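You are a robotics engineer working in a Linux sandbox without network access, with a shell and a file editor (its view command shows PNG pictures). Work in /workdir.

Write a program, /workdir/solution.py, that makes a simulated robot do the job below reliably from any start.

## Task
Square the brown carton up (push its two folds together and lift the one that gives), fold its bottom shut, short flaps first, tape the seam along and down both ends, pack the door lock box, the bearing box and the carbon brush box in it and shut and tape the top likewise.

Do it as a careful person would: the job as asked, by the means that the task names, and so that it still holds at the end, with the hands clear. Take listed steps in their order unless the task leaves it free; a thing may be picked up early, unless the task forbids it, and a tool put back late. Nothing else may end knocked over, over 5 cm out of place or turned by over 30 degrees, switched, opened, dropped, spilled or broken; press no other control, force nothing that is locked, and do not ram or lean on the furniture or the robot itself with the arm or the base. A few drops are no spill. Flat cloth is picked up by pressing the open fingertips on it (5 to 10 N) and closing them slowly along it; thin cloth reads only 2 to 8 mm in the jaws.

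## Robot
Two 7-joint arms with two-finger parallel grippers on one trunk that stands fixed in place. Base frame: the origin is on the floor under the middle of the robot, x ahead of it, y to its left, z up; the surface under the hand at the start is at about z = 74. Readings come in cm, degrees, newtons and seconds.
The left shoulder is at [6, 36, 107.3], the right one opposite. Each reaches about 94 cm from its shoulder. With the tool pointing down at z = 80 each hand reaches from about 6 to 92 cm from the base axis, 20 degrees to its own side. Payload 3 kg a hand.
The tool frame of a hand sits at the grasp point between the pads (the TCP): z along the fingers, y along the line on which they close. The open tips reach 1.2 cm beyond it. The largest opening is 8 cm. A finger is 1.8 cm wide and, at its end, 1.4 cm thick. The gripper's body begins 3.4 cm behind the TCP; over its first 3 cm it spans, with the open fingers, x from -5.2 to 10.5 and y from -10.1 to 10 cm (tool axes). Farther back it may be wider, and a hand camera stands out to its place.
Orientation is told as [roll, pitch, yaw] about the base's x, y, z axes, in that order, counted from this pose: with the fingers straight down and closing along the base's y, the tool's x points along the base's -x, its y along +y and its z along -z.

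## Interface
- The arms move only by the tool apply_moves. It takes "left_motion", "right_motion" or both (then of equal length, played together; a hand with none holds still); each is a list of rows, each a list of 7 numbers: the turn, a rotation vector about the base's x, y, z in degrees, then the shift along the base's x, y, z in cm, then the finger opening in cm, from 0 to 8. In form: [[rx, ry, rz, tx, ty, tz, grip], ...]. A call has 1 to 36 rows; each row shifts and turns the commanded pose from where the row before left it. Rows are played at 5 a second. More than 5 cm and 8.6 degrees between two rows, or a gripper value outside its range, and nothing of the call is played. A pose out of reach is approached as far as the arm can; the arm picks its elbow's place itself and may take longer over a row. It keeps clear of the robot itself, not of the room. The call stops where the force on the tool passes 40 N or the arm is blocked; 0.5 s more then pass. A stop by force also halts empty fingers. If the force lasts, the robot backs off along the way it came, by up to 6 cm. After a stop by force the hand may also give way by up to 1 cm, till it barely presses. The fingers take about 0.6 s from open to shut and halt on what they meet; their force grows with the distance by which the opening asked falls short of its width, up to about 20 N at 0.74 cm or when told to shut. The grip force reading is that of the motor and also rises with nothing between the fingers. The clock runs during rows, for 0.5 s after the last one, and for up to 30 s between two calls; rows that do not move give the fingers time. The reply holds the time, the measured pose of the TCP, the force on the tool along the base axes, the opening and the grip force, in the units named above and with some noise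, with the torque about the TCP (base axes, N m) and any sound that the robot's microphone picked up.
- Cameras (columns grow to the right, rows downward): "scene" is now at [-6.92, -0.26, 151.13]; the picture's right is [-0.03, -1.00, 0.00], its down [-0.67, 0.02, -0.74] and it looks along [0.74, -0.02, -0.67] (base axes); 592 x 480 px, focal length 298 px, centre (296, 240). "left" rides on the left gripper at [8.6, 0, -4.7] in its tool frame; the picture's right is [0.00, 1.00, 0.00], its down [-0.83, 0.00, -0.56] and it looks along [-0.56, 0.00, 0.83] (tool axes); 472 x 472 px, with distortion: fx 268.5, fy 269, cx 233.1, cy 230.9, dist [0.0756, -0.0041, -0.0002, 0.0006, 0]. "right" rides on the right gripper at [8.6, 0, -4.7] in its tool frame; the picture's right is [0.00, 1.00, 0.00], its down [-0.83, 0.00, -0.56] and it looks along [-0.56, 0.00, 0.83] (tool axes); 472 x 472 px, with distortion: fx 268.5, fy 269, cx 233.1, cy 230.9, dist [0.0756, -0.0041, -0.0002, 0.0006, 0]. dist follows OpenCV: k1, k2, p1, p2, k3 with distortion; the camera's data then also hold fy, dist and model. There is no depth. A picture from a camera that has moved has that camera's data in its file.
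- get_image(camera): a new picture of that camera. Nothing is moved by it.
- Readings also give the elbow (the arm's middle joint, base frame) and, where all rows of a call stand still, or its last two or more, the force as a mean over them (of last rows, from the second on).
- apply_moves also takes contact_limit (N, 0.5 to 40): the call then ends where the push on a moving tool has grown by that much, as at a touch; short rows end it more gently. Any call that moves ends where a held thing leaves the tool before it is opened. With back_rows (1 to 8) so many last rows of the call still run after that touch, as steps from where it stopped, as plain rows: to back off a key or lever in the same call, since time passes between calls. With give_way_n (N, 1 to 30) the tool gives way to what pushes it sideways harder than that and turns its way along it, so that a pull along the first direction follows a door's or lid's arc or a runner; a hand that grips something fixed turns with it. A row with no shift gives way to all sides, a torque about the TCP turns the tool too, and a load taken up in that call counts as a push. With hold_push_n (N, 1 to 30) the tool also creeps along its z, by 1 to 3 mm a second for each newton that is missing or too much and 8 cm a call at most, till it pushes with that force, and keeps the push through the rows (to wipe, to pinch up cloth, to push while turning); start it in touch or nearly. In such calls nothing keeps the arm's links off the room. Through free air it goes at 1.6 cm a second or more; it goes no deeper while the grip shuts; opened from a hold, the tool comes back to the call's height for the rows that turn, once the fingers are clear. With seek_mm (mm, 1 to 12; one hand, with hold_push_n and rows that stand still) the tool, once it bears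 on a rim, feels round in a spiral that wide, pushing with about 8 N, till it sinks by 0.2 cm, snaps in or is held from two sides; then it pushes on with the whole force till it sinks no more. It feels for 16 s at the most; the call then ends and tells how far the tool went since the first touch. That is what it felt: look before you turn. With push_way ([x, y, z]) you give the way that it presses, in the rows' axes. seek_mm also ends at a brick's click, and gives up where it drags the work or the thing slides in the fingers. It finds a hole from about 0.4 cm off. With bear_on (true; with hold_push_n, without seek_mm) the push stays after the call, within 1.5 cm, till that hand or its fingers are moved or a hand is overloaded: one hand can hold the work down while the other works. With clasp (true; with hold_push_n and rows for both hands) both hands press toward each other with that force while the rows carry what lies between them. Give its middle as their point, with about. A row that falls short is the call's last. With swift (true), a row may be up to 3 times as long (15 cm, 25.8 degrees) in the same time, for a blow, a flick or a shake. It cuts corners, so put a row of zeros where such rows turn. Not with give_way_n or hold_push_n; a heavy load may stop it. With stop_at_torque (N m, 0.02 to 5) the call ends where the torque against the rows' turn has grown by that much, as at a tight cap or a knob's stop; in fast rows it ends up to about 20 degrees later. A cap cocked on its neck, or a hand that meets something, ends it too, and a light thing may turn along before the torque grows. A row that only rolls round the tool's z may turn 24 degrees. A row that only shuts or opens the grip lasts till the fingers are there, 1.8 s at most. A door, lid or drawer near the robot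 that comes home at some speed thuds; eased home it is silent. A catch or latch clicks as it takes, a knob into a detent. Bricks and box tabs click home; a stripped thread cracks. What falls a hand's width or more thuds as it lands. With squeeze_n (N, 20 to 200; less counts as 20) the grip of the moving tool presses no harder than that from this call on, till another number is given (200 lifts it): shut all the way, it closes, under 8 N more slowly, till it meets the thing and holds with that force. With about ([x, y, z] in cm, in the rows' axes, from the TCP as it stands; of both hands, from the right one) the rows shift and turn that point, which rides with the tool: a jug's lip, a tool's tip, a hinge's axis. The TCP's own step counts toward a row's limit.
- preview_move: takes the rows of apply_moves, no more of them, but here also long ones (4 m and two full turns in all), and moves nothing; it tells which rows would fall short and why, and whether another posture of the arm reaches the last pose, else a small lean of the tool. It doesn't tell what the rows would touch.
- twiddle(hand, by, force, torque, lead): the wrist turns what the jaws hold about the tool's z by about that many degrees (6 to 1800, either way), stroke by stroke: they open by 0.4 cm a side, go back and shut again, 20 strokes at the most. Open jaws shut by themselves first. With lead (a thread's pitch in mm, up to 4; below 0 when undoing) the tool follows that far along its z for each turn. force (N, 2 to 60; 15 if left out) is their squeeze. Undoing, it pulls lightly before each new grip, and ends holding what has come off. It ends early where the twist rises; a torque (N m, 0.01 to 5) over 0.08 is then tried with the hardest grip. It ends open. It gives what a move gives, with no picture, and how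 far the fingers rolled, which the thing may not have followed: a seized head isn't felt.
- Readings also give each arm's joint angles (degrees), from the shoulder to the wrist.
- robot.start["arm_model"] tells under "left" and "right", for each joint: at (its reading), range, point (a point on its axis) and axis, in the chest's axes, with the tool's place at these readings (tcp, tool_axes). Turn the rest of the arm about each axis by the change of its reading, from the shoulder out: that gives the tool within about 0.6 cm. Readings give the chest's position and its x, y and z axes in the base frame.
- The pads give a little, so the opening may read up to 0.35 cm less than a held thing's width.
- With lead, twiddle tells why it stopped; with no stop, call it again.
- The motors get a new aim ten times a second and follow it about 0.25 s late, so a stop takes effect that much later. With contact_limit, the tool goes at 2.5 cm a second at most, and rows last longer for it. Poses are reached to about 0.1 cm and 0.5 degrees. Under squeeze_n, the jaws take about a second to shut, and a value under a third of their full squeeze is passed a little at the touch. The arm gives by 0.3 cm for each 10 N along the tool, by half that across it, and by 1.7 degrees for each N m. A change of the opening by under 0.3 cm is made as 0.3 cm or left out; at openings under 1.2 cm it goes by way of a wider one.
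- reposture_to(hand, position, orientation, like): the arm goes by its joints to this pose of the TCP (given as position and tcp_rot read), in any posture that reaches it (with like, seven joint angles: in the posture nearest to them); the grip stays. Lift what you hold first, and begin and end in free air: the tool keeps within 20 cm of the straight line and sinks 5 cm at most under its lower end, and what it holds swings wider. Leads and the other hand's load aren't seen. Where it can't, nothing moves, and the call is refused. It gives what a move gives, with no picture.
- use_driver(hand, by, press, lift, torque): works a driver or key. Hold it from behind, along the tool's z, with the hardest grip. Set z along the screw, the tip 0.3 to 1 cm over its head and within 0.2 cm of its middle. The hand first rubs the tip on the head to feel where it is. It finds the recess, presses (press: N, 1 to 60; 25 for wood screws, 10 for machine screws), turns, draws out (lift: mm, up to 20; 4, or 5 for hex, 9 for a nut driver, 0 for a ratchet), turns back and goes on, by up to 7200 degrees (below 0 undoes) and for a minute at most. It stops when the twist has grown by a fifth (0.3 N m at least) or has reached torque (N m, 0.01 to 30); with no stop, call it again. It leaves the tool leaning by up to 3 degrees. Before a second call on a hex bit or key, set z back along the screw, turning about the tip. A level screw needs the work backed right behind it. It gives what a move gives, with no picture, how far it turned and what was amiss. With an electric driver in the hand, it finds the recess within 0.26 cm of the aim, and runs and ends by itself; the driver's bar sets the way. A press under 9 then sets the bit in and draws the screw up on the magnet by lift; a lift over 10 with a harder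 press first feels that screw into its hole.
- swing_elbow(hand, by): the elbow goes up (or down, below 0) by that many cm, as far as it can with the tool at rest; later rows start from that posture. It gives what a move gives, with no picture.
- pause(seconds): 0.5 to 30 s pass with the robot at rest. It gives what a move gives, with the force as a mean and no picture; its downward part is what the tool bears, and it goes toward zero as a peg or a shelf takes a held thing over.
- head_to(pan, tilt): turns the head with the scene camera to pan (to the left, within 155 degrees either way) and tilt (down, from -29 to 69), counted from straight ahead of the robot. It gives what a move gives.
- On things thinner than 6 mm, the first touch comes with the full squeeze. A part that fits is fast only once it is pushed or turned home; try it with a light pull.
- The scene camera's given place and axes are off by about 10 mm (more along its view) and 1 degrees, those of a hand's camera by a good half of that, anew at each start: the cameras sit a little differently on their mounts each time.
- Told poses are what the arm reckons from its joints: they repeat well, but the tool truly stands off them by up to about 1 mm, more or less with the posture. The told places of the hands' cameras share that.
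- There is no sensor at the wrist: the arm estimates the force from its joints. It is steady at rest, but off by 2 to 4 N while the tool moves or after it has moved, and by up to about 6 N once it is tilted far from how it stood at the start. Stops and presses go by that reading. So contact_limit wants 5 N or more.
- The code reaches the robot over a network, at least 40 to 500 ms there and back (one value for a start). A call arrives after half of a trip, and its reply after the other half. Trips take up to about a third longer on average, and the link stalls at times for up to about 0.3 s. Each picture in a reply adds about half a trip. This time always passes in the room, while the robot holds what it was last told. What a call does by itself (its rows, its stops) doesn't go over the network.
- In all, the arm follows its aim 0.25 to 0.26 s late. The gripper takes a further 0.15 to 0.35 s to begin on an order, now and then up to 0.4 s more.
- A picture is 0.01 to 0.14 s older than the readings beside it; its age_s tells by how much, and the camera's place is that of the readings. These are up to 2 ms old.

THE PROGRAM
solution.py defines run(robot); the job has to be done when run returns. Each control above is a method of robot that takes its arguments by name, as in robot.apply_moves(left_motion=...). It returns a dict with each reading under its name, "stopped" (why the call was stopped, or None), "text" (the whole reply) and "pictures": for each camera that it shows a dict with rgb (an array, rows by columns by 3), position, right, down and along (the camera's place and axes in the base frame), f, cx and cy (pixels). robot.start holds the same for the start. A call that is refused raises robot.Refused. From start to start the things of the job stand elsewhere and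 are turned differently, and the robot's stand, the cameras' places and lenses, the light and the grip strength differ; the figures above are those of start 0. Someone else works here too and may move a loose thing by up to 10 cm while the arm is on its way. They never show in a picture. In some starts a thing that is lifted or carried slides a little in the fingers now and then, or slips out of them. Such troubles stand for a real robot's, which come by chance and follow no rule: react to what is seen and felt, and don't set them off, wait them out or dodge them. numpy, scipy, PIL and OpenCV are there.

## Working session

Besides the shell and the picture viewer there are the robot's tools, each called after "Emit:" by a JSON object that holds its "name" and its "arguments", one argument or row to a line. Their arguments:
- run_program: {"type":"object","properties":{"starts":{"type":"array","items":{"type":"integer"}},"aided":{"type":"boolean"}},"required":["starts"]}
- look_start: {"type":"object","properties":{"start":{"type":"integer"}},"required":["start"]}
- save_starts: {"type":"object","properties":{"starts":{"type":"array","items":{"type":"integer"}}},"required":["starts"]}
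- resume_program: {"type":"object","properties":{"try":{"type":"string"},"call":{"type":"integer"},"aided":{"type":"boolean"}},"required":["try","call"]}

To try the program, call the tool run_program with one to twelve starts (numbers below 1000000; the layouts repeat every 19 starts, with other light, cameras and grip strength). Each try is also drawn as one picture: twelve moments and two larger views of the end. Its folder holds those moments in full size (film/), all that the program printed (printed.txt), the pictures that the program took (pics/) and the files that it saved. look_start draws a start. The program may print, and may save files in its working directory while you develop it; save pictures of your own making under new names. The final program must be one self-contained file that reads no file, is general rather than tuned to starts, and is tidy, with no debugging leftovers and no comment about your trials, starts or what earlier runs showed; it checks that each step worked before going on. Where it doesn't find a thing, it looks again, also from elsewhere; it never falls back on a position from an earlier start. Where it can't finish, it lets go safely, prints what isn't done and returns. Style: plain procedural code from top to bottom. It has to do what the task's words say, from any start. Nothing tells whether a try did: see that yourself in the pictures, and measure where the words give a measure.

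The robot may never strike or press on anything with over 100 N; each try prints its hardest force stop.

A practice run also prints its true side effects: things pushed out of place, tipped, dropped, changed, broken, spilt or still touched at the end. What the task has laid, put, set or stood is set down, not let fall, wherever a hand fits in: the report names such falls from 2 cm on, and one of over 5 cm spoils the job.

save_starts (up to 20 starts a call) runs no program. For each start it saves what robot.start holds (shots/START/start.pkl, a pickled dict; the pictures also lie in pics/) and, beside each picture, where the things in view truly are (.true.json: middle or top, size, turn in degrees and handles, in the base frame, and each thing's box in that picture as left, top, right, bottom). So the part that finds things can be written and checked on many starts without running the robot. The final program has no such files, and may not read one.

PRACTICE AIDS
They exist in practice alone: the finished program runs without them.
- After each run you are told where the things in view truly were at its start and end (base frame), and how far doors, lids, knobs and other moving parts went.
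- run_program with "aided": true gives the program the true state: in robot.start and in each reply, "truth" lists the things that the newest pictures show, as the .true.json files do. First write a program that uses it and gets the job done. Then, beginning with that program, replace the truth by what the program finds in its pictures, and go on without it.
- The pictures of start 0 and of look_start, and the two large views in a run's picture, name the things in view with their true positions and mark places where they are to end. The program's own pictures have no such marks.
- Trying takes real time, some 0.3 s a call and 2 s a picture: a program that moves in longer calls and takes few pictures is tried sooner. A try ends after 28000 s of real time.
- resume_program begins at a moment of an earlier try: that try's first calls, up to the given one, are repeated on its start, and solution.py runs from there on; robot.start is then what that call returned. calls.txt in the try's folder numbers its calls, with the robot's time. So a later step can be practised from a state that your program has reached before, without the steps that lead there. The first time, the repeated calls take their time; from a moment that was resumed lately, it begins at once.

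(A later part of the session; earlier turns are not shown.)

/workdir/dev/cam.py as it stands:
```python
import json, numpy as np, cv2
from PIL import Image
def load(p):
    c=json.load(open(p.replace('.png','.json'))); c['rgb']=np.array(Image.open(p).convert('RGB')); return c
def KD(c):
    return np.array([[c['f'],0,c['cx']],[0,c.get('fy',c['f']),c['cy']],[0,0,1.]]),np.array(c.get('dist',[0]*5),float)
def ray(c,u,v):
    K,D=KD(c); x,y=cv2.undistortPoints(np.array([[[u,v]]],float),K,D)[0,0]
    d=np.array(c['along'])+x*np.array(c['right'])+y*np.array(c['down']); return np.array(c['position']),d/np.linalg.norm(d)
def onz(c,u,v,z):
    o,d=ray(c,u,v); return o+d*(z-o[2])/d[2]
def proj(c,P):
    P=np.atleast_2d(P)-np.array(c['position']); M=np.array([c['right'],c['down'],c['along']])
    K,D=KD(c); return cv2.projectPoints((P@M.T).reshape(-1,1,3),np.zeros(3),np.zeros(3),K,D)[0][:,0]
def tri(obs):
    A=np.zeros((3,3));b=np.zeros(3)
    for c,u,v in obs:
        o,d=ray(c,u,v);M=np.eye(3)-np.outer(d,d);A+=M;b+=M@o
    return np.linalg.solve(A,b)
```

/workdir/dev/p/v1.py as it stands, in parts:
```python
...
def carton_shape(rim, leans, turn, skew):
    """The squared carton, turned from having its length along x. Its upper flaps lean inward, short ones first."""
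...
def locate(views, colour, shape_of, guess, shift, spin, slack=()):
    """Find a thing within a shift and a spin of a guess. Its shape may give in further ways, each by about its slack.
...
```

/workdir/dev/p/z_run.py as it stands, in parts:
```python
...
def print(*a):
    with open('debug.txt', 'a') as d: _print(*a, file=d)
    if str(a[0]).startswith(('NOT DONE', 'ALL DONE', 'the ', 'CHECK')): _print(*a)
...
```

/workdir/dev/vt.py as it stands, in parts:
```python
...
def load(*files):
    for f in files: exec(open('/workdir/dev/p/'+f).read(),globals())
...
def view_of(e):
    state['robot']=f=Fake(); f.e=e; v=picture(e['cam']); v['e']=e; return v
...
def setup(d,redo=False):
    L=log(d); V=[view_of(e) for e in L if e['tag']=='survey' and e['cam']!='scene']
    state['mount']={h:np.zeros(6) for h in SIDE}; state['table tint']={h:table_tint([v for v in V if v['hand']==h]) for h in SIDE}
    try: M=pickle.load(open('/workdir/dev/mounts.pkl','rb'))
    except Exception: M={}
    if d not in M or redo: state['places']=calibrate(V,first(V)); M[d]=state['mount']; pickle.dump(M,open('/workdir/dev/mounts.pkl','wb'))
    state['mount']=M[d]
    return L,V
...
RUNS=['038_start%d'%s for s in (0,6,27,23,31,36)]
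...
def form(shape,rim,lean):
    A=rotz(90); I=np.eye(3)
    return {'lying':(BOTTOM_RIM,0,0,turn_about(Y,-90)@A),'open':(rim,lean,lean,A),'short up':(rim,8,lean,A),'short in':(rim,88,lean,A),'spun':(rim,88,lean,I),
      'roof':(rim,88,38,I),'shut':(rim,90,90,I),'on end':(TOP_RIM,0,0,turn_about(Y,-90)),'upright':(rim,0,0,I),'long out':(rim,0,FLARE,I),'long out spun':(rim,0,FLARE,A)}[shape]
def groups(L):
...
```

```bash
cd /workdir/dev; cat p/c_steps.py
```

```text
# ---------------------------------------------------------------- the boxes

def box_grips(box, obstacles):
    """Upright grips on a box with the room that each leaves beside the fingers, the best first."""
    site, size = box
    grips = []
    for quarter in range(4):
        length, across = (size[0], size[1]) if quarter % 2 == 0 else (size[1], size[0])
        yaw = wrap(site[1] + 90 * quarter)
        if across > 6 or not -125 <= yaw <= 85:
            continue
        for shift in (0, -0.2 * length, 0.2 * length):
            for opening in (min(8, across + 2.6), across + 1.2):
                point = point_on((site[0], yaw), [shift, 0, max(TABLE + 1.7, TABLE + size[2] - 1.2)])
                fingers = point_on((point, yaw), [[x, side * (opening / 2 + y), 0]
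                                                  for x in (-0.9, 0.9) for y in (0, 1, 2) for side in (-1, 1)])
                room = min([1.0] + [gap_to(fingers, *other) for other in obstacles])
                cost = abs(yaw + 20) / 400 + abs(shift) / 8 - opening / 6 - room
                if stretch('left', point) <= REACH:
                    grips.append((cost, room, pose(point, upright(yaw), opening)))
    return [grip[1:] for grip in sorted(grips, key=lambda grip: grip[0])]


def end_grips(box, obstacles):
    """Leaning grips on one end of a long box; once the tool is upright, the other end hangs low."""
    site, size = box
    grips = []
    for yaw in (wrap(site[1]), wrap(site[1] + 180)):
        point = point_on((site[0], yaw), [size[0] / 2 - 1.6, 0, TABLE + size[2] - 0.6])
        rotation = upright(yaw, -22)
        fingers = point_on((point, yaw), [[x, side * y, 0] for x in (-1, 2) for y in (3.8, 5.8) for side in (-1, 1)])
        if -135 <= yaw <= 90 and stretch('left', point - 22 * rotation[:, 2]) <= REACH - 2:
            grips.append((min([1.0] + [gap_to(fingers, *other) for other in obstacles]), pose(point, rotation, 7.6)))
    return sorted(grips, key=lambda grip: -grip[0])


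def others(name):
    return [thing for other, thing in state['on table'].items() if other != name]


def slide(hand, press, site, goal):
    """Press the fingertips on a light thing at a pose on its site and slide it to another site."""
    go(**{hand: [raised(press, 1.0)]}, site=site, step=2)
    go(**{hand: [raised(press, -0.6)]}, site=site, step=0.2, contact_limit=6)
    press = raised(press, state[hand][0][2] - press[0][2])
    go(**{hand: [pose_on(between(site, goal, share), press) for share in np.linspace(0, 1, 9)]},
       step=1.2, turn=3, hold_push_n=7)
    go(**{hand: [raised(state[hand], 5)]}, step=2)


def draw_box_near(name):
    site, size = state['on table'][name]
    heading = np.degrees(np.arctan2(site[0][1] - 36, site[0][0] - 6))
    start = (site[0], heading)
    far = stretch('left', site[0]) - (REACH - 3)
    goals = [(site[0] - rotz(heading + aside) @ X * far / cos(aside), heading) for aside in (0, -25, 25, -45, 45)]
    goal = max(goals, key=lambda goal: min([2.0] + [gap_to(footprint((goal[0], site[1]), size), *other)
                                                    for other in others(name)]))
    press = pose([0, 0, TABLE + size[2]], upright(0, 30), 1.0, (0.9, 0, 1.2))
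    travel(left=raised(press, 5), site=start, height=90)
    slide('left', press, start, goal)
    state['on table'][name] = ((goal[0], site[1]), size)


def take_box(name, grips_of):
    """Grip a box and lift it a little. Gives the grip, or None where there is no grip of that kind."""
    for _ in range(8):
        box = find_box(name)
        if stretch('left', box[0][0]) > REACH - 0.5:
            draw_box_near(name)
            continue
        grips = grips_of(box, others(name))
        if not grips or (grips_of is end_grips and grips[0][0] < 0.2):
            return None
        target = grips[0][1]
        travel(left=raised(target, 8), height=88)
        if not box_is_at(name, box):
            continue
        go(left=[raised(target, 3)])
        if go(left=[target], step=0.5, contact_limit=12):
            go(left=[raised(target, 8)])
            continue
        grip('left', 0)
        if min(abs(width('left') - side) for side in box[1][:2]) < 0.7:
            return opened(target, 0)
        go(left=[target] * 3 + [raised(target, 8)])
    raise Trouble('the %s could not be gripped' % name)


def out_of_the_way(site, size):
    corners = footprint(site, size)
    local = (corners - state['spot'][0]) @ rotz(state['spot'][1])
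    return local[:, 1].min() >= 29 or local[:, 0].min() >= 23


def parking_site(name):
    """A free place near the table's front edge, beside the room that the hands need at the carton."""
    size = state['on table'][name][1]
    best = None
    for x in np.arange(-8, 24, 1.0):
        for y in np.arange(31, 48, 1.0):
            for yaw in (0, 90):
                site = (point_on(state['spot'], [x, y, 0]), state['spot'][1] + yaw)
                corners = footprint(site, size)
                if stretch('left', site[0]) > REACH - 2 or not out_of_the_way(site, size) or not on_table(corners, 1.5):
                    continue
                room = min([4.2] + [gap_to(corners, *other) for other in others(name)])
                cost = x + 0.2 * y + yaw / 90 - 12 * room
                if room > 0.8 and (best is None or cost < best[0]):
                    best = cost, site
    if best is None:
        raise Trouble('there is no room to put the %s aside' % name)
    return best[1]


def put_aside(name):
    for _ in range(4):
        try:
            held = take_box(name, box_grips)
            site, size = state['on table'][name]
            goal = parking_site(name)
            spins = [goal[1] - site[1] + 180 * k for k in range(-2, 3)]
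            yaw = np.degrees(np.arctan2(-held[1][1, 0], -held[1][0, 0]))
            spin = min(spins, key=lambda spin: abs(yaw + spin + 30))
            local = (held[0] - site[0], held[1], 0)
            way = [pose_on(between((site[0], 0), (goal[0], spin), share), local) for share in np.linspace(0, 1, 4)]
            go(left=[raised(held, 2)], step=1)
            go(left=[raised(p, 4.7) for p in way], step=3)
            go(left=[raised(way[-1], -0.1)], step=0.4, contact_limit=7)
            kept = width('left') > 1
            free = opened(state['left'], min(8, width('left') + 1.6))
            go(left=[free] * 4 + [raised(free, 10)])
            if kept:
                state['on table'][name] = (goal, size)
                return
        except Slipped:
            print('the %s slipped from the fingers' % name)
            go(left=[raised(opened(state['left'], 8), 10)])
    raise Trouble('the %s could not be put aside' % name)


def make_room():
    names = sorted(BOXES, key=lambda name: -state['on table'][name][0][0][1])
    names.sort(key=lambda name: stretch('left', state['on table'][name][0][0]) > REACH - 0.5)
    for name in names:
        if not out_of_the_way(*state['on table'][name]):
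            put_aside(name)
    travel(left=rest_pose('left'), height=95)


def pack(name, site, ahead, height):
    """Set a box down in the carton with the upright tool that far past its middle and at that height."""
    for _ in range(4):
        try:
            held = take_box(name, end_grips if name == 'door lock box' else box_grips)
            if held is None:
                put_aside(name)
                continue
            box_site, size = state['on table'][name]
            if name != 'door lock box':
                ahead_now = ahead - (held[0] - box_site[0]) @ held[1][:, 0]
                target = pose([ahead_now, 0, max(80.45, height + held[0][2] - TABLE)], upright(), 0)
            else:
                target = pose([ahead, 0, height], upright(), 0)
            go(left=[raised(held, 2)], step=1)
            travel(left=raised(target, 14), site=site, height=97)
            go(left=[raised(target, 4)], site=site, step=2)
            if width('left') < 1:
                raise Slipped()
            go(left=[target], site=site, step=0.3, contact_limit=7)
            free = opened(state['left'], min(8, width('left') + 2))
            go(left=[free] * 4 + [raised(free, 16)], step=2.5)
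        except Slipped:
            print('the %s slipped from the fingers' % name)
            go(left=[raised(opened(state['left'], 8), 10)])
        if box_is_packed(name, site):
            del state['on table'][name]
            return
    raise Trouble('the %s is not in the carton' % name)


# ---------------------------------------------------------------- squaring the carton up

def bring_flat_carton():
    """Slide the flat carton to the working spot. Its site lies under the middle of its lower wall."""
    middle = np.array([0, -7.0, 0])
    for _ in range(5):
        flat = find_flat()
        off = (flat[0] - state['spot'][0]) @ rotz(state['spot'][1])
        if abs(off[0]) < 2 and abs(off[1]) < 2 and abs(flat[1] - state['spot'][1]) < 7:
            del state['on table']['carton']
            return
        start = (point_on(flat, middle), flat[1])
        goal = (point_on(state['spot'], middle), state['spot'][1])
        press = pose([-1, 0, TABLE + 1.0], upright(), 8, (0, 0, 1.2))
        travel(right=raised(press, 5), site=start, height=95)
        if flat_is_at(flat, 'right'):
            slide('right', press, start, goal)
            state['carton'] = state['spot']
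    raise Trouble('the flat carton could not be brought into reach')


def square_up():
    flat = state['carton']
    # Squeeze the two folds together; the right one gives and is led up along its arc.
    rotation = axes([0, -sin(4), -cos(4)], Y)

    def squeeze(inward, fold, height):
        return (pose([0, 10 - inward, TABLE + 0.3], rotation, 0, (-0.9, 0, 1.2)),
                pose([0, -fold + inward, TABLE + height], rotation, 0, (0.9, 0, 1.2)))

    def arc(angle, inward):
        return squeeze(inward, 10 + 14 * cos(angle), 14 * sin(angle) - 0.3)

    apart = squeeze(-1.5, 24, 0.2)
    travel(raised(apart[0], 6), raised(apart[1], 6), flat, height=95)
    flat_is_at(flat, 'left')
    go_both([apart], flat, step=1.2)
    go_both([squeeze(0, 24, 0.2)], flat, step=0.4)
    go_both([squeeze(0.2 * i, 24, 0.2 + 0.15 * i) for i in range(1, 9) for _ in range(2)], flat)
    note('squeezed')
    go_both([arc(*step) for step in ((10, 0.9), (15, 0.6), (20, 0.45), (30, 0.35), (40, 0.3), (50, 0.3))], flat, step=0.5)
    note('lifted')
    go(right=[arc(angle, 0)[1] for angle in (40, 30, 20)] + [squeeze(0, 26, 4)[1]], site=flat, step=1)
    go_both([squeeze(-2, 24, 4), (raised(squeeze(-3, 24, 4)[0], 14), raised(squeeze(-3, 24, 4)[1], 10))], flat)
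    note('released')

    # With the left hand as a stop, the right one rolls the walls on and past square, since they spring back.
    def stop(y, height=0.3):
        return pose([0, y, TABLE + height], axes([0, -cos(40), -sin(40)], Z), 0, (-0.9, 0, 1.2))

    def roll(angle, lift, back=0.0):
        fold = 10 + 14 * cos(angle) + BOARD * sin(angle)
        point = [0, -fold + 5.4 - back, TABLE + 0.7 + 14 * sin(angle) + lift]
        return pose(point, axes([0, sin(20), -cos(20)], -X), 4.5, (0, 2.25, 1.2))

    go([pose_on(BASE, (raised(stop(13), 14)[0], upright(), 0)), stop(13, 10)],
       [raised(roll(20, 0, 3), 10), raised(roll(20, 0, 3), 6)], flat)
    go([stop(12.3), stop(10.8)], [roll(20, 0.4, 2.5), roll(20, 0.2, 1.2)], flat, step=1)
    go(right=[roll(20, 0.2)] + [roll(angle, np.interp(angle, [60, 70, 80], [0.1, -0.1, -0.5])) for angle in range(30, 81, 10)]
       + [roll(83, -1.4)], site=flat, step=0.7)
    note('80')
    go(left=[stop(14, 3), stop(22, 22)], site=flat)
    note('alone', 'scene')
    go(right=[roll(90, -1.4), roll(100, -1.3)], site=flat, step=0.7)
    note('100', 'scene')
    go(right=[roll(110, -1.0), roll(120, -0.7), roll(128, -0.5), roll(134, -0.5)], site=flat, step=0.7)
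    note('over', 'scene')
    go(right=[roll(angle, -0.3) for angle in (130, 120, 110, 100, 90)] + [roll(90, 3, 1.5), roll(90, 8, 3)], site=flat, step=0.9)
    find_carton('lying')


# ---------------------------------------------------------------- turning the carton

def clasp(point, half, roll):
    """Both hands on the walls that face sideways, that far from a point and rolled about the line between them."""
    up = turn_about(Y, roll) @ Z
    return [pose(point + side * half * Y, axes(-side * cos(25) * Y - sin(25) * up, up), 6, (0.9, 0, 1.2))
            for side in (1, -1)]


def tip_over(half, point, roll, ahead, beyond, height):
    """Take the carton between both hands at a point and tip it away from the robot by a quarter turn.

    It is set down that far ahead of the working spot, with the hands that far beyond its middle and at that height.
    """
    site, point, half = state['carton'], np.array(point, float), half + BOARD / 2
    state['carton'] = (point_on(state['spot'], X * ahead), state['spot'][1])
    goal = (point_on(state['carton'], X * beyond), state['spot'][1])
    tight = half - 0.5
    travel(*clasp(point + Z * 10, half + 3.5, roll), site)
    go_both([clasp(point, half + 2.5, roll), clasp(point, half + 0.8, roll)], site, step=2.5)
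    go_both([clasp(point, tight, roll)], site, step=0.3)
    note('clasped')
    go_both([clasp(point * [1, 1, 0] + Z * 92, tight, roll)], site, step=1.5)
    go_both([[pose_on(between(site, goal, share), hand) for hand in clasp(point * [1 - share, 1, 0] + Z * 92, tight, roll + 90 * share)]
             for share in np.linspace(0, 1, 19)[1:]], BASE, turn=5.5)
    note('tipped')
    go_both([clasp(Z * (height + 1), tight, roll + 90)], goal, step=1.5)
    go_both([clasp(Z * height, tight, roll + 90), clasp(Z * height, half + 0.8, roll + 90)], goal, step=0.4)
    go_both([clasp(Z * height, half + 2.5, roll + 90), clasp(Z * (height + 10), half + 3.5, roll + 90),
             clasp(Z * SAFE - X * 5, half + 7, -45)], goal)


def spin(site, half, rim, flare, spot):
    """Pinch the near flap and turn the carton on the table until that flap is on the right."""
    def pinch(opening, back=0.0, angle=0.4 * flare):
        along = turn_about(Y, 0.4 * flare) @ Z
        point = -X * half + Z * rim + turn_about(Y, angle) @ Z * 5.5
        return pose(point + along * back, axes(-along, -Y), opening)

    goal = (spot[0], spot[1] + 90)
    travel(rest_pose('left'), pose_on(site, pinch(5, 7, flare)))
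    go(right=[pinch(5, 0, flare), pinch(5)], site=site, step=1.5)
    grip('right', 0)
    if width('right') < 0.1:
        go(right=[pinch(5)] * 3 + [pinch(5, 7)], site=site)
        raise Trouble('the flap was not caught')
    go(right=[raised(pose_on(between(site, goal, share), pinch(0)), 0.1) for share in np.linspace(0, 1, 19)[1:]], turn=5)
    go(right=[pinch(5)] * 3 + [pinch(5, 7)], site=goal)
    state['carton'] = spot


# ---------------------------------------------------------------- the flaps

def on_flaps(half, hinge, angle, radius, lean, up=0.0, gap=0.9):
    """Each hand with its inner finger at the flap on its side, which leans inward by angle."""
    poses = []
    for side in (1, -1):
        out = Y * side
        along, face = Z * cos(angle) - out * sin(angle), out * cos(angle) + Z * sin(angle)
        point = out * half + Z * (hinge + up) + along * radius + face * gap
        poses.append(pose(point, axes(-Z * cos(lean) - out * sin(lean), -X), 8, (0, -side * 4.7, 0.5)))
    return poses


def raise_flaps(site, half, hinge):
    """Reach under the two flared flaps at the sides and bend them in until they spring back to upright."""
    def at(angle, radius=4.3, up=0.0):
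        return clasp(Z * (hinge + radius * cos(angle) + up), half + 0.2 - radius * sin(angle), 0)

    travel(*at(-85, 9, 10), site)
    go_both([at(-85, 9), at(-75, 6)], site, step=2)
    go_both([at(angle) for angle in range(-65, 46, 10)], site, step=1)
    note('raised')
    go_both([at(20), at(-10), at(-40, 6), at(-40, 6, 10)], site, step=1.5)


def fold_short_flaps(site, rim):
    """Fold them far into the carton, so that they spring back to level."""
    def at(angle, up=0.0):
        radius = np.interp(angle, [-50, 0, 90, 170], [6.5, 4, 3, 3.2])
        return on_flaps(LONG, rim - BOARD, angle, radius, np.interp(angle, [-50, 0, 100, 160], [35, 20, 20, 0]), up)

    travel(*at(-30, 8), site)
    go_both([at(-30)], site, step=2)
    go_both([at(angle) for angle in range(-20, 171, 10)], site, step=1)
    note('short in')
    go_both([at(angle) for angle in range(160, 70, -10)] + [at(60, 12)], site, step=1.5)


def fold_long_flaps(site, rim):
    """Crease them level; they spring back half way."""
    def at(angle, up=0.0):
        return on_flaps(SHORT, rim, angle, np.interp(angle, [-50, 0, 90], [6.5, 5, 3.5]), 35, up)

    travel(*at(-30, 9), site)
    go_both([at(-30)], site, step=2)
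    go_both([at(angle) for angle in [*range(-20, 81, 10), 88]], site, step=1)
    note('long in')
    go_both([at(60), at(30), at(0), at(0, 10)], site, step=1.5)


def bend_flaps_out(site, half, hinge):
    def at(angle, up=0.0, gap=-0.9):
        return on_flaps(half, hinge, angle, 4.8, 20, up, gap)

    travel(*at(12, 9, -1.2), site)
    go_both([at(12, 0, -1.2)], site, step=2)
    go_both([at(angle) for angle in range(0, -101, -10)], site, step=1.2)
    go_both([at(-80), at(-60), at(-40), at(-25), at(-25, 9)], site, step=1.5)


def straddle(rim, height):
    """The left hand over the near end of the seam, one fingertip on each long flap."""
    return pose([-6.5, 0, rim + 0.2 + height], upright(0, 40), 7, (0.9, 0, 1.2))


# ---------------------------------------------------------------- the tape

def gun_grip(gun, back=0.0):
    """The grip on the gun's handle, that far behind the roll."""
    return pose_on(gun, pose([-back, 0, TABLE + 1.9], upright(0, GUN_LEAN - 1), 5))


def grip_gun(target):
    go(right=[raised(target, 3)])
    if not go(right=[target], step=0.5, contact_limit=12):
        grip('right', 0)
        wait(0.5)
        if 1.8 < width('right') < 2.7:
            return True
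    let_gun_go()
    return False


def let_gun_go():
    free = opened(state['right'], 5)
    go(right=[free] * 4 + [raised(free, 12)])


def drag_gun(gun, goal):
    """Slide the gun over the table by the end of its handle."""
    travel(right=raised(gun_grip(gun, 9), 9), height=90)
    if grip_gun(gun_grip(gun, 9)):
        go(right=[opened(gun_grip(between(gun, goal, share), 9), 0) for share in (0.25, 0.5, 0.75, 1)], step=0.8, turn=3)
        let_gun_go()
        state['gun'] = goal


def take_gun():
    """Grip the gun just behind its roll. Gives the grip."""
    for _ in range(6):
        gun = find_gun()
        target = gun_grip(gun)
        wrist = target[0] - 22 * target[1][:, 2]
        far = stretch('right', wrist) - (REACH - 1)
        if far > 0:
            state.setdefault('gun home', gun)
            drag_gun(gun, (gun[0] - unit([wrist[0] - 6, wrist[1] + 36, 0]) * (far + 2), gun[1]))
            continue
        travel(right=raised(target, 9), height=92)
        if gun_is_at(gun) and grip_gun(target):
            state.setdefault('gun home', gun)
            return opened(target, 0)
    raise Trouble('the tape gun could not be gripped')


def return_gun():
    for _ in range(3):
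        gun, home = find_gun(), state['gun home']
        if np.linalg.norm(gun[0] - home[0]) < 2 and abs(gun[1] - home[1]) < 10:
            return
        drag_gun(gun, home)
    raise Trouble('the tape gun is not back in its place')


def tape_seam(site, rim):
    """Lay one strip up the far end, along the seam and down the near end, and cut it."""
    def at(x, z, slope, y=0.0):
        point, rotation, _ = pose([x, y, rim + 0.2 + z], axes(Y, [-cos(slope), 0, sin(slope)]), 0, roller)
        return point, rotation @ upright().T @ upright(0, GUN_LEAN), 0

    def beside(height, y=5.8):
        return pose([-1, y, rim + 0.2 + height], axes([0, -cos(42), -sin(42)], Y), 8, (0.9, 0, 1.2))

    roller = ROLLER.copy()
    held = take_gun()
    note('gun held', 'right')
    drawn_back = pose([60, held[0][1], 100], held[1], 0)
    go(right=[raised(held, 3)], step=1)
    note('gun lifted', 'right')
    go(right=[raised(held, 12), drawn_back, pose_on(site, at(6, 6, 60, -25))])
    go(right=[at(12, 4, 78, -12), at(12.7, 3.5, 78)], site=site, step=3)
    note('gun up', 'right')
    note('gun up', 'left')
    go(right=[at(12.7, -5.3, 80)], site=site, step=2.5)
    for depth in (10.2, 9.6, 9.0):
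        go(right=[at(depth, -5.3, 80)], site=site, step=0.6)
        if 'rip' in state['heard']:
            break
    else:
        raise Trouble('the tape did not stick')
    note('far wall')
    go(right=[at(depth - 0.3, -1.2, 80), at(10.3, 0.3, 79), at(10.3, 2.4, 78), at(9.8, 2.4, 78)], site=site, step=0.5, turn=2)
    note('over', 'left')
    go(right=[at(9.8, -1.5, 78)], site=site, step=0.15, contact_limit=7)
    above = state['right'][0][2] - at(9.8, 0, 78)[0][2]
    print('touch', above)
    roller[0] -= above - 0.95
    go(left=[straddle(rim, -1.0)], site=site, step=0.6)
    go(right=[at(9.8, 0.5, 78), at(7, 0.5, 70), at(3, 0.5, 65)], site=site, step=0.5, turn=2)
    note('third', 'left')

    go(left=[straddle(rim, 2), pose([-14, 4, rim + 4], upright(0, 32), 7), pose([-15, 17, rim + 7], upright(-20, 12), 8),
             pose([-6, 22, rim + 9], upright(-75, 25), 8), beside(6, 11), beside(2)], site=site)
    go(left=[beside(-1.0)], site=site, step=0.5)
    note('beside')
    go(right=[at(0, 0.5, 60), at(-6, 0.5, 54), at(-10.3, 0.5, 48), at(-11.5, 0.4, 44), at(-12.4, -0.2, 34), at(-12.4, -1.6, 22)],
       site=site, step=0.7, turn=3)
    note('corner', 'right')
    go(right=[at(-10.7, -1.6, 22)], site=site, step=0.5)
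    for k in range(1, 7): go(right=[at(-10.7 + 0.05 * k, -1.6 - 4.4 / 6 * k, 22)], site=site, step=0.5)
    note('near wall')
    for slope in (46, 52, 58):
        go(right=[at(-10.8, -6, slope)], site=site, turn=4)
        if 'snap' in state['heard']:
            break
    note('cut')
    go(right=[at(-15, -6, 45)], site=site, step=1)
    go(right=[at(-15, 3, 45, -22)], site=site)
    go(left=[beside(3), beside(10, 14)], site=site)
    go(right=[drawn_back, raised(held, 10), raised(held, 1.5)], step=3)
    go(right=[held], step=0.4)
    let_gun_go()


def fold_shut(rim, lean):
    if lean:
        raise_flaps(state['carton'], LONG, rim - BOARD)
        find_carton('short up', rim, lean)
    fold_short_flaps(state['carton'], rim)
    spin(find_carton('short in', rim, lean), SHORT, rim, lean, state['spot'])
    find_carton('spun', rim, lean)
    if lean:
        raise_flaps(state['carton'], SHORT, rim)
        find_carton('spun', rim, 0)
    fold_long_flaps(state['carton'], rim)
    find_carton('roof', rim)


def tape_shut(rim):
    travel(left=straddle(rim, 9), site=state['carton'])
    go(left=[straddle(rim, -1.0)], site=state['carton'], step=0.6)
    note('straddled')
    tape_seam(find_carton('shut', rim, hands=('right',)), rim)
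    tape_holds(find_carton('shut', rim), rim)


# ---------------------------------------------------------------- the job

def stand_up():
    tip_over(LONG, [0, 0, 84], -50, 0, 2.6, 86.15)
    find_carton('open', BOTTOM_RIM)


def turn_over():
    tip_over(SHORT, [0, 0, 86.1], -60, 2, 0, 84.3)
    find_carton('on end')
    tip_over(SHORT, [-1, 0, 85.6], -70, 0, 1.3, 80.3)
    find_carton('upright', TOP_RIM)


def open_out():
    bend_flaps_out(state['carton'], SHORT, TOP_RIM)
    near = X * (state['edge'] + 8.5 - state['spot'][0][0])
    spots = [(state['spot'][0] + shift, 0.0) for shift in [*np.linspace(0 * X, near, 4), *np.linspace(near + Y, near + 6 * Y, 6)]]
    spot = next((spot for spot in spots if stretch('left', spot[0] + 2.4 * X) <= REACH), spots[-1])
    spin(find_carton('long out', TOP_RIM), LONG, TOP_RIM - BOARD, 0, spot)
    bend_flaps_out(find_carton('long out spun', TOP_RIM), LONG, TOP_RIM - BOARD)
    find_carton('open', TOP_RIM, FLARE)


def pack_boxes():
    travel(right=rest_pose('right'))
    pack('door lock box', state['carton'], 2.4, 80.35)
    pack('bearing box', state['carton'], 0.9, 78.5)
    pack('carbon brush box', state['carton'], 0.9, 80.5)
    find_carton('open', TOP_RIM, FLARE)


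STEPS = (('look over the table', survey, ()),
         ('make room', make_room, ()),
         ('bring the flat carton near', bring_flat_carton, ()),
         ('square the carton up', square_up, ()),
         ('stand it bottom up', stand_up, ()),
         ('fold the bottom shut', fold_shut, (BOTTOM_RIM, 0)),
         ('tape the bottom', tape_shut, (BOTTOM_RIM,)),
         ('turn the carton over', turn_over, ()),
         ('bend the top flaps out', open_out, ()),
         ('pack the boxes', pack_boxes, ()),
         ('fold the top shut', fold_shut, (TOP_RIM, FLARE)),
         ('tape the top', tape_shut, (TOP_RIM,)),
         ('put the gun back', return_gun, ()))


def run(robot):
    state.update(robot=robot, reply=robot.start, left=(None, None, 8), right=(None, None, 8))
    state.update(left=measured('left'), right=measured('right'))
    for number, (_, step, arguments) in enumerate(STEPS):
        try:
            step(*arguments)
        except (Trouble, robot.Refused) as trouble:
            print('stopped: %s. Not done: %s.' % (trouble, ', '.join(name for name, _, _ in STEPS[number:])))
            break
    travel(rest_pose('left'), rest_pose('right'))
```

```bash
cd /workdir/dev; cat vt.py; cat t4.py; cat t7.py; cat t8.py; cat tapes.py; cat lg.py; cat mont.py; ls /workdir/runs | tail -20
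```

```text
# test harness: loads head + vision with a fake robot replaying logged pictures
import sys,numpy as np,cv2
from lg import log,sheet
from itertools import combinations
from scipy.ndimage import map_coordinates
FINGER_ROW=305; PRIOR=4
def load(*files):
    for f in files: exec(open('/workdir/dev/p/'+f).read(),globals())
class Fake:
    def get_image(self,camera): return {'pictures':{camera:self.e['pic']}}
def view_of(e):
    state['robot']=f=Fake(); f.e=e; v=picture(e['cam']); v['e']=e; return v
import pickle
HUB=(7.15,2.7,79.2)
COLOURS={'brown':((0.165,0.18),0.4),'door lock box':((-0.25,-0.42),0.45),'bearing box':((0.14,0.85),0.17),'carbon brush box':((0.7,-0.02),0.22),'gun':((0.9,-0.02),0.22)}
_C={}
def first(V):
    left=[v for v in V if v['hand']=='left']; right=[v for v in V if v['hand']=='right']
    th=[('brown',flat_shape(),locate(V[4:],'brown',flat_shape,site_at(72,-15,0),17,48)[0]),('gun',gun_shape(),locate(right,'gun',gun_shape,site_at(76,-55,10),19,55)[0])]
    return th+[(n,box_shape(BOXES[n]),locate(left,n,lambda:box_shape(BOXES[n]),site_at(73,14,0),26,90)[0]) for n in BOXES]
def setup(d,redo=False):
    L=log(d); V=[view_of(e) for e in L if e['tag']=='survey' and e['cam']!='scene']
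    state['mount']={h:np.zeros(6) for h in SIDE}; state['table tint']={h:table_tint([v for v in V if v['hand']==h]) for h in SIDE}
    try: M=pickle.load(open('/workdir/dev/mounts.pkl','rb'))
    except Exception: M={}
    if d not in M or redo: state['places']=calibrate(V,first(V)); M[d]=state['mount']; pickle.dump(M,open('/workdir/dev/mounts.pkl','wb'))
    state['mount']=M[d]
    return L,V
def draw(v,faces,like=None):
    im=v['rgb'].copy() if like is None else np.dstack([(like*200).astype(np.uint8)]*3)
    im=cv2.resize(im,None,fx=2,fy=2,interpolation=cv2.INTER_CUBIC)
    c,n,l=outline(v,faces)
    for p in project(v,edge_points(faces).reshape(-1,3)[c]): cv2.circle(im,tuple(np.round(p*2+0.5).astype(int).tolist()),1,(0,255,0),-1)
    return im
def as_box(t): return site_at(*t['centre'][:2], t['yaw'])
def as_gun(t): return (np.array([*t['handles'][0][:2], 0]) + rotz(t['yaw']) @ X * 5.8, t['yaw'])
def as_flat(t): return site_at(*t['centre'][:2], t['yaw'] + 90)
def err(s,t,p=360): return np.r_[(s[0]-t[0])[:2],wrap(s[1]-t[1],p)]
RUNS=['038_start%d'%s for s in (0,6,27,23,31,36)]
def carton_truth(T,shape):
    P=lambda k:np.array(T[k]['centre'])
    if 'brown carton' in T and 'back wall' in T: c=(P('brown carton')+P('back wall'))/2
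    elif 'left wall' in T and 'right wall' in T: c=(P('left wall')+P('right wall'))/2
    else: return None
    if shape=='on end': d=P('brown carton')-P('back wall'); yaw=np.degrees(np.arctan2(d[1],d[0]))
    else: yaw=T['brown carton']['yaw'] if 'brown carton' in T else T['inside']['yaw']
    return site_at(c[0],c[1],wrap(yaw,90))
def form(shape,rim,lean):
    A=rotz(90); I=np.eye(3)
    return {'lying':(BOTTOM_RIM,0,0,turn_about(Y,-90)@A),'open':(rim,lean,lean,A),'short up':(rim,8,lean,A),'short in':(rim,88,lean,A),'spun':(rim,88,lean,I),
      'roof':(rim,88,38,I),'shut':(rim,90,90,I),'on end':(TOP_RIM,0,0,turn_about(Y,-90)),'upright':(rim,0,0,I),'long out':(rim,0,FLARE,I),'long out spun':(rim,0,FLARE,A)}[shape]
def groups(L):
    out=[];prev=None
    for e in L:
        if e['tag']=='carton':
            if prev is not None and prev['tag']=='carton' and prev['reply']['time']==e['reply']['time']: out[-1].append(e)
            else: out.append([e])
        prev=e
    return out
import vt,time; from vt import *
vt.load('a_head.py','v1.py'); globals().update(vars(vt)); np.set_printoptions(precision=2,suppress=True,linewidth=170)
ims=[];R={}
for d in RUNS:
    L,V=setup(d)
    if 'raw' in sys.argv: state['mount']={h:np.zeros(6) for h in SIDE}
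    for g in groups(L):
        T={}
        for e in g: T.update(e['truth'])
        e=g[0]; vs=[view_of(x) for x in g if x['cam']!='scene']; rim,sh,lo,turn=form(e['shape'],e['rim'],e['lean'])
        f=lambda *x:carton_shape(rim,np.array([sh,sh,lo,lo])+x[:4],turn,x[4])
        s,q,x=locate(vs,'brown',f,e['guess'],7,15,(6,6,6,6,3)); t=carton_truth(T,e['shape'])
        R.setdefault((e['shape'],round(e['rim']),e['lean'],len(vs)),[]).append(np.r_[err(s,t) if t else [np.nan]*3,q,x])
        if d==RUNS[0]: ims+=[draw(v,point_on(s,f(*x)))[100:620,200:750] for v in vs[-1:]]
for k,v in R.items():
    v=np.array(v); print('%-28s'%(k,),'mean',np.nanmean(v,0)[:4],np.round(np.nanmean(v,0)[4:]).astype(int),'sd',np.nanstd(v,0)[:3],'minq %.2f'%v[:,3].min())
sheet(ims,6,scale=0.58)
import vt,time; from vt import *
vt.load('a_head.py','v1.py'); globals().update(vars(vt)); np.set_printoptions(precision=2,suppress=True,linewidth=170)
TM=pickle.load(open('true_mounts.pkl','rb'))
# gun model from truth
def gs(P):
    rim = [[P[0] + P[3] * cos(a), P[1] + P[3] * sin(a), P[2]] for a in range(0, 361, 20)]
    return np.concatenate([block([P[4], -P[5], P[7]], [P[6], P[5], P[8]]), [[P[:3], *rim[i:i + 3]] for i in range(0, 18, 2)]])
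for d in RUNS:
    t=time.time(); L,V=setup(d,True); T={}
    for e in L:
        if e['tag']=='survey': T.update(e['truth'])
    print(d,np.r_[state['mount']['left'],state['mount']['right']]-TM[d],'%.0fs'%(time.time()-t))
    tr=[as_flat(T['brown carton']),as_gun(T['red tape gun'])]+[as_box(T[n]) for n in BOXES]
    print('    ',*[err(site_at(*p),t,90) for p,t in zip(state['places'],tr)])
    if 'gun' in sys.argv:
      state['mount']=dict(zip(SIDE,TM[d].reshape(2,6)))
      print('    gun',*fit_outlines([v for v in V if v['hand']=='right'],['gun'],lambda P:[point_on(tr[1],gs(P))],[7.2,2.8,79.3,3.8,-12,1.1,0.2,75.4,78.4],2))
import vt,time; from vt import *
vt.load('a_head.py','v1.py'); globals().update(vars(vt)); np.set_printoptions(precision=2,suppress=True,linewidth=170)
E=list(pickle.load(open('edges.pkl','rb')).values()); R={}; ims=[];lab=[]
rng=np.random.default_rng(0)
def off(t,r,a): return (t[0]+np.r_[rng.uniform(-r,r,2),0],t[1]+rng.uniform(-a,a))
for d in RUNS:
    L,V=setup(d); print(d,table_edges(V),E[int(d[9:])%19])
    for e in L:
        T=e['truth']; tag=e['tag']
        if tag in('box','box near') and e['cam']!='scene' and e['name'] in T:
            n=e['name']; t=as_box(T[n]); v=view_of(e); far=tag=='box'
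            s,q,_=locate([v],n,lambda:box_shape(BOXES[n]),off(t,8,90) if far else off(t,0.2,1),13*far,90*far); r=np.r_[err(s,t,90),q]
            if not far: r=np.r_[r,locate([v],n,lambda:box_shape(BOXES[n]),(t[0]+rotz(rng.uniform(0,360))@X*1.5,t[1]),0,0)[1]]
        elif tag in('gun','gun near') and 'red tape gun' in T:
            t=as_gun(T['red tape gun']); v=view_of(e); far=tag=='gun'
            s,q,_=locate([v],'gun',gun_shape,off(t,8,30) if far else off(t,0.2,1),13*far,45*far); r=np.r_[err(s,t),q]; n=''
            if not far: r=np.r_[r,locate([v],'gun',gun_shape,(t[0]+rotz(rng.uniform(0,360))@X*1.5,t[1]),0,0)[1]]
        elif tag in('flat','flat near') and 'brown carton' in T and e['cam']!='scene':
            t=as_flat(T['brown carton']); v=view_of(e); far=tag=='flat'
            s,q,_=locate([v],'brown',flat_shape,off(t,8,20) if far else off(t,0.2,1),13*far,30*far); r=np.r_[err(s,t),q]; n=e['cam']
            if not far: r=np.r_[r,locate([v],'brown',flat_shape,(t[0]+rotz(rng.uniform(0,360))@X*2,t[1]),0,0)[1]]
        else:
            if tag=='packed' and d in RUNS[2:4]: ims.append(e['pic']['rgb']);lab.append(tag)
            continue
        if d==RUNS[0] and 'near' in tag and (tag,n) not in R: ims.append(e['pic']['rgb']);lab.append(tag)
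        R.setdefault((tag,n),[]).append(r)
for k,v in R.items():
    v=np.array(v); print('%-34s'%(k,),len(v),'mean',v.mean(0),'maxabs',np.abs(v).max(0),'minq %.2f'%v[:,3].min())
sheet(ims,6,scale=0.62,labels=lab)
import sys
from lg import *
from rect import *
def faces(pic,site,rim):
    R=rotz(site[1]); o=site[0]
    top=rect(pic,-9,9,-12,12,0,res=8,R=R@np.array([[0,1,0],[-1,0,0],[0,0,1.]]),o=o+[0,0,rim+0.2])
    near=rect(pic,-9,9,-11,0,0,res=8,R=R@np.array([[0,0,-1],[-1,0,0],[0,1,0.]]),o=o+R@[-10.3,0,rim+0.2])
    return np.vstack([top,near])
if __name__=='__main__':
  ims=[];lab=[]
  for d in sys.argv[1:]:
    L=log(d)
    for i,e in enumerate(L):
        if e['tag']=='carton' and e['shape']=='shut' and (e['cam']=='left' or L[i-1].get('shape')=='shut' and L[i-1]['cam']=='left'):
            ims.append(faces(e['pic'],e['guess'],e['rim']));lab.append(d[4:]+' '+e['cam'][0]+str(int(e['rim'])))
  sheet(ims,8,labels=lab,scale=1.3)
import pickle,glob,cv2,numpy as np,sys
def loadall(p):
    out=[]
    with open(p,'rb') as f:
        while True:
            try: out.append(pickle.load(f))
            except EOFError: return out
def log(d):
    L=loadall(sorted(glob.glob('/workdir/runs/'+d+'*'),key=len)[0]+'/log.pkl')
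    for e in L: e['pic']['rgb']=cv2.imdecode(e['pic']['rgb'],1)
    return L
def sheet(ims,cols,out='/tmp/m.png',scale=1,labels=None):
    ims=[cv2.resize(np.ascontiguousarray(i),None,fx=scale,fy=scale,interpolation=cv2.INTER_AREA if scale<1 else cv2.INTER_CUBIC) for i in ims]
    h=max(i.shape[0] for i in ims);w=max(i.shape[1] for i in ims)
    W=np.zeros((h*((len(ims)+cols-1)//cols),w*cols,3),np.uint8)
    for k,i in enumerate(ims):
        if labels: cv2.putText(i,str(labels[k]),(3,14),0,0.45,(255,255,0),1)
        W[k//cols*h:k//cols*h+i.shape[0],k%cols*w:k%cols*w+i.shape[1]]=i
    cv2.imwrite(out,W[...,::-1])
if __name__=='__main__':
    ims=[];lab=[]
    for d in sys.argv[4:]:
        for i,e in enumerate(log(d)):
            if any(k in e['tag']+' '+e.get('shape','')+' '+e['cam'] for k in sys.argv[3].split(',')): ims.append(e['pic']['rgb']);lab.append(f"{d} {i} {e['tag']} {e.get('shape','')}")
    sheet(ims,int(sys.argv[1]),scale=float(sys.argv[2]),labels=lab)
import sys
from PIL import Image, ImageDraw
# usage: mont.py out cols scale files...
out,cols,sc=sys.argv[1],int(sys.argv[2]),float(sys.argv[3])
fs=sys.argv[4:]
ims=[Image.open(f).convert('RGB') for f in fs]
ims=[i.resize((int(i.width*sc),int(i.height*sc)),Image.LANCZOS) for i in ims]
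w=max(i.width for i in ims);h=max(i.height for i in ims)
W=Image.new('RGB',(w*cols,h*((len(ims)+cols-1)//cols)))
for k,i in enumerate(ims):
    ImageDraw.Draw(i).text((3,3),'/'.join(fs[k].split('/')[-3::2]),fill=(255,255,0))
    W.paste(i,((k%cols)*w,(k//cols)*h))
W.save(out)
034_start13
034_start17
034_start4
034_start6
035_start0
036_start0
036_start6
036_start7
037_start0
037_start27
037_start29
037_start33
037_start6
038_start0
038_start23
038_start27
038_start31
038_start36
038_start6
039_start23
```

```bash
cd /workdir/dev; python lg.py 4 0.8 "tape near,tape far,gun held,gun lifted,gun up" 039_start23; ls /workdir/runs/039_start23; cat rect.py
```

```text
calls.txt
debug.txt
film
film.png
log.pkl
pics
printed.txt
solution.py
stages.pkl
import numpy as np,cv2
from cam import proj
def rect(pic,x0,x1,y0,y1,z,res=10,R=np.eye(3),o=np.zeros(3)):
    xs=np.arange(x0,x1,1/res);ys=np.arange(y1,y0,-1/res)
    G=np.stack([*np.meshgrid(xs,ys),np.full((len(ys),len(xs)),z)],-1).reshape(-1,3)@R.T+o
    uv=proj(pic,G).reshape(len(ys),len(xs),2).astype(np.float32)
    return cv2.remap(pic['rgb'],uv[...,0],uv[...,1],cv2.INTER_CUBIC)
def rotz(a):
    a=np.radians(a);return np.array([[np.cos(a),-np.sin(a),0],[np.sin(a),np.cos(a),0],[0,0,1]])
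```

View /tmp/m.png

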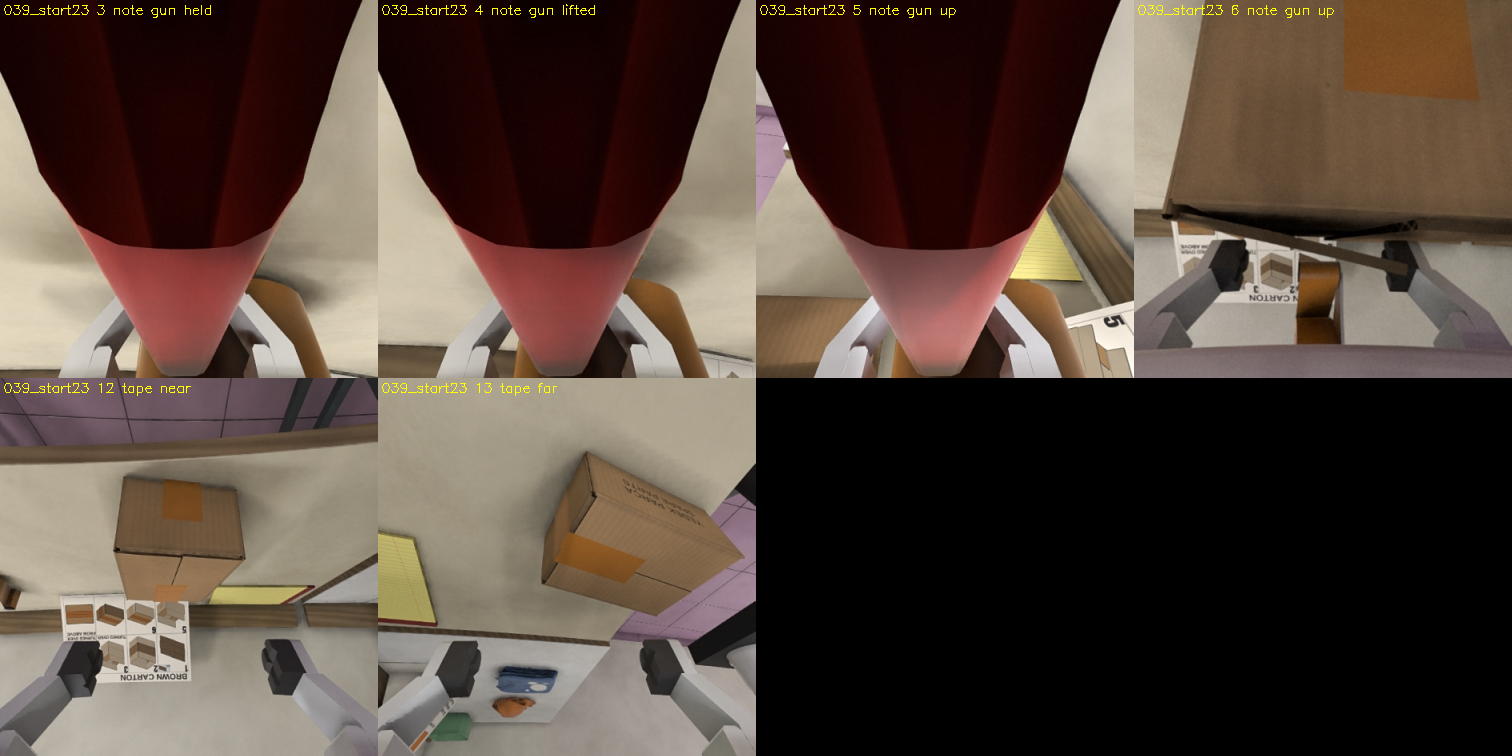

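```bash
cd /workdir/dev; cat > t9.py <<'E'
import vt,time; from vt import *
vt.load('a_head.py','v1.py'); globals().update(vars(vt)); np.set_printoptions(precision=2,suppress=True,linewidth=170)
R={}
def fit(vs,F,guess,shift=7):
    rim,sh,lo,turn=F
    f=lambda *x:carton_shape(rim,np.array([sh,sh,lo,lo])+x[:4],turn,x[4])
    return locate(vs,'brown',f,guess,shift,15,(6,6,6,6,3))
for d in RUNS[:4]:
    L,V=setup(d); G=[g for g in groups(L) if len([x for x in g if x['cam']!='scene'])==2]
    for i,g in enumerate(G):
        e=g[0]; vs=[view_of(x) for x in g if x['cam']!='scene']
        F=lambda k:form(G[k][0]['shape'],G[k][0]['rim'],G[k][0]['lean'])
        t=time.time(); s,q,x=fit(vs,F(i),e['guess'],12); t=time.time()-t
        p=fit(vs,F(i-1),e['guess'],12) if i else (0,np.nan,[0]); n=fit(vs,F(i+1),e['guess'],12) if i+1<len(G) else (0,np.nan,[0])
        R.setdefault((i,e['shape'],round(e['rim']),e['lean']),[]).append([q,np.abs(x).max(),p[1],np.abs(p[2]).max(),n[1],np.abs(n[2]).max(),t])
for k,v in R.items():
    v=np.array(v); print('%-34s'%(k,),'own',v[:,0].min().round(2),v[:,1].max().round(),' prev',v[:,2].max().round(2),v[:,3].min().round(),' next',v[:,4].max().round(2),v[:,5].min().round(),'margin',(v[:,0]-v[:,2]).min().round(2),(v[:,0]-v[:,4]).min().round(2),'t',v[:,6].max().round(1))
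E
time python t9.py
```

```text
(0, 'lying', 0, 0)                 own 0.97 9.0  prev nan 0.0  next 0.59 5.0 margin nan 0.39 t 0.2
(1, 'open', 91, 0)                 own 0.9 3.0  prev 0.46 20.0  next 0.82 1.0 margin 0.44 0.11 t 0.2
(2, 'short in', 91, 0)             own 0.95 1.0  prev 0.85 2.0  next 0.46 10.0 margin 0.1 0.5 t 0.1
(3, 'spun', 91, 0)                 own 0.97 2.0  prev 0.42 4.0  next 0.86 24.0 margin 0.55 0.11 t 0.1
(4, 'roof', 91, 0)                 own 0.97 4.0  prev 0.91 39.0  next 0.88 2.0 margin 0.07 0.1 t 0.2
(5, 'shut', 91, 0)                 own 0.97 11.0  prev 0.93 3.0  next 0.54 6.0 margin 0.06 0.43 t 0.1
(6, 'on end', 0, 0)                own 0.87 4.0  prev 0.55 5.0  next 0.61 3.0 margin 0.36 0.31 t 0.2
(7, 'upright', 84, 0)              own 0.94 3.0  prev 0.44 3.0  next 0.72 3.0 margin 0.52 0.23 t 0.1
(8, 'long out', 84, 0)             own 0.94 3.0  prev 0.65 3.0  next 0.25 4.0 margin 0.29 0.71 t 0.2
(9, 'long out spun', 84, 0)        own 0.89 3.0  prev 0.35 11.0  next 0.83 27.0 margin 0.56 0.1 t 0.1
(10, 'open', 84, -50.0)            own 0.94 3.0  prev 0.85 22.0  next nan 0.0 margin 0.12 nan t 0.2
(11, 'open', 84, -50.0)            own 0.94 3.0  prev 0.98 2.0  next 0.71 25.0 margin 0.0 0.24 t 0.2
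(12, 'short up', 84, -50.0)        own 0.95 3.0  prev 0.71 13.0  next 0.81 3.0 margin 0.24 0.14 t 0.2
(13, 'short in', 84, -50.0)        own 0.95 3.0  prev 0.81 3.0  next 0.27 10.0 margin 0.16 0.68 t 0.1
(14, 'spun', 84, -50.0)            own 0.9 4.0  prev 0.21 6.0  next 0.8 30.0 margin 0.7 0.1 t 0.2
(15, 'spun', 84, 0)                own 0.95 9.0  prev 0.67 4.0  next 0.99 29.0 margin 0.31 0.0 t 0.1
(16, 'roof', 84, 0)                own 0.94 4.0  prev 0.97 37.0  next nan 0.0 margin -0.0 nan t 0.2
(17, 'shut', 84, 0)                own 0.98 11.0  prev 0.92 4.0  next nan 0.0 margin 0.06 nan t 0.1
real	0m29.775s
user	0m29.453s
sys	0m0.447s
```

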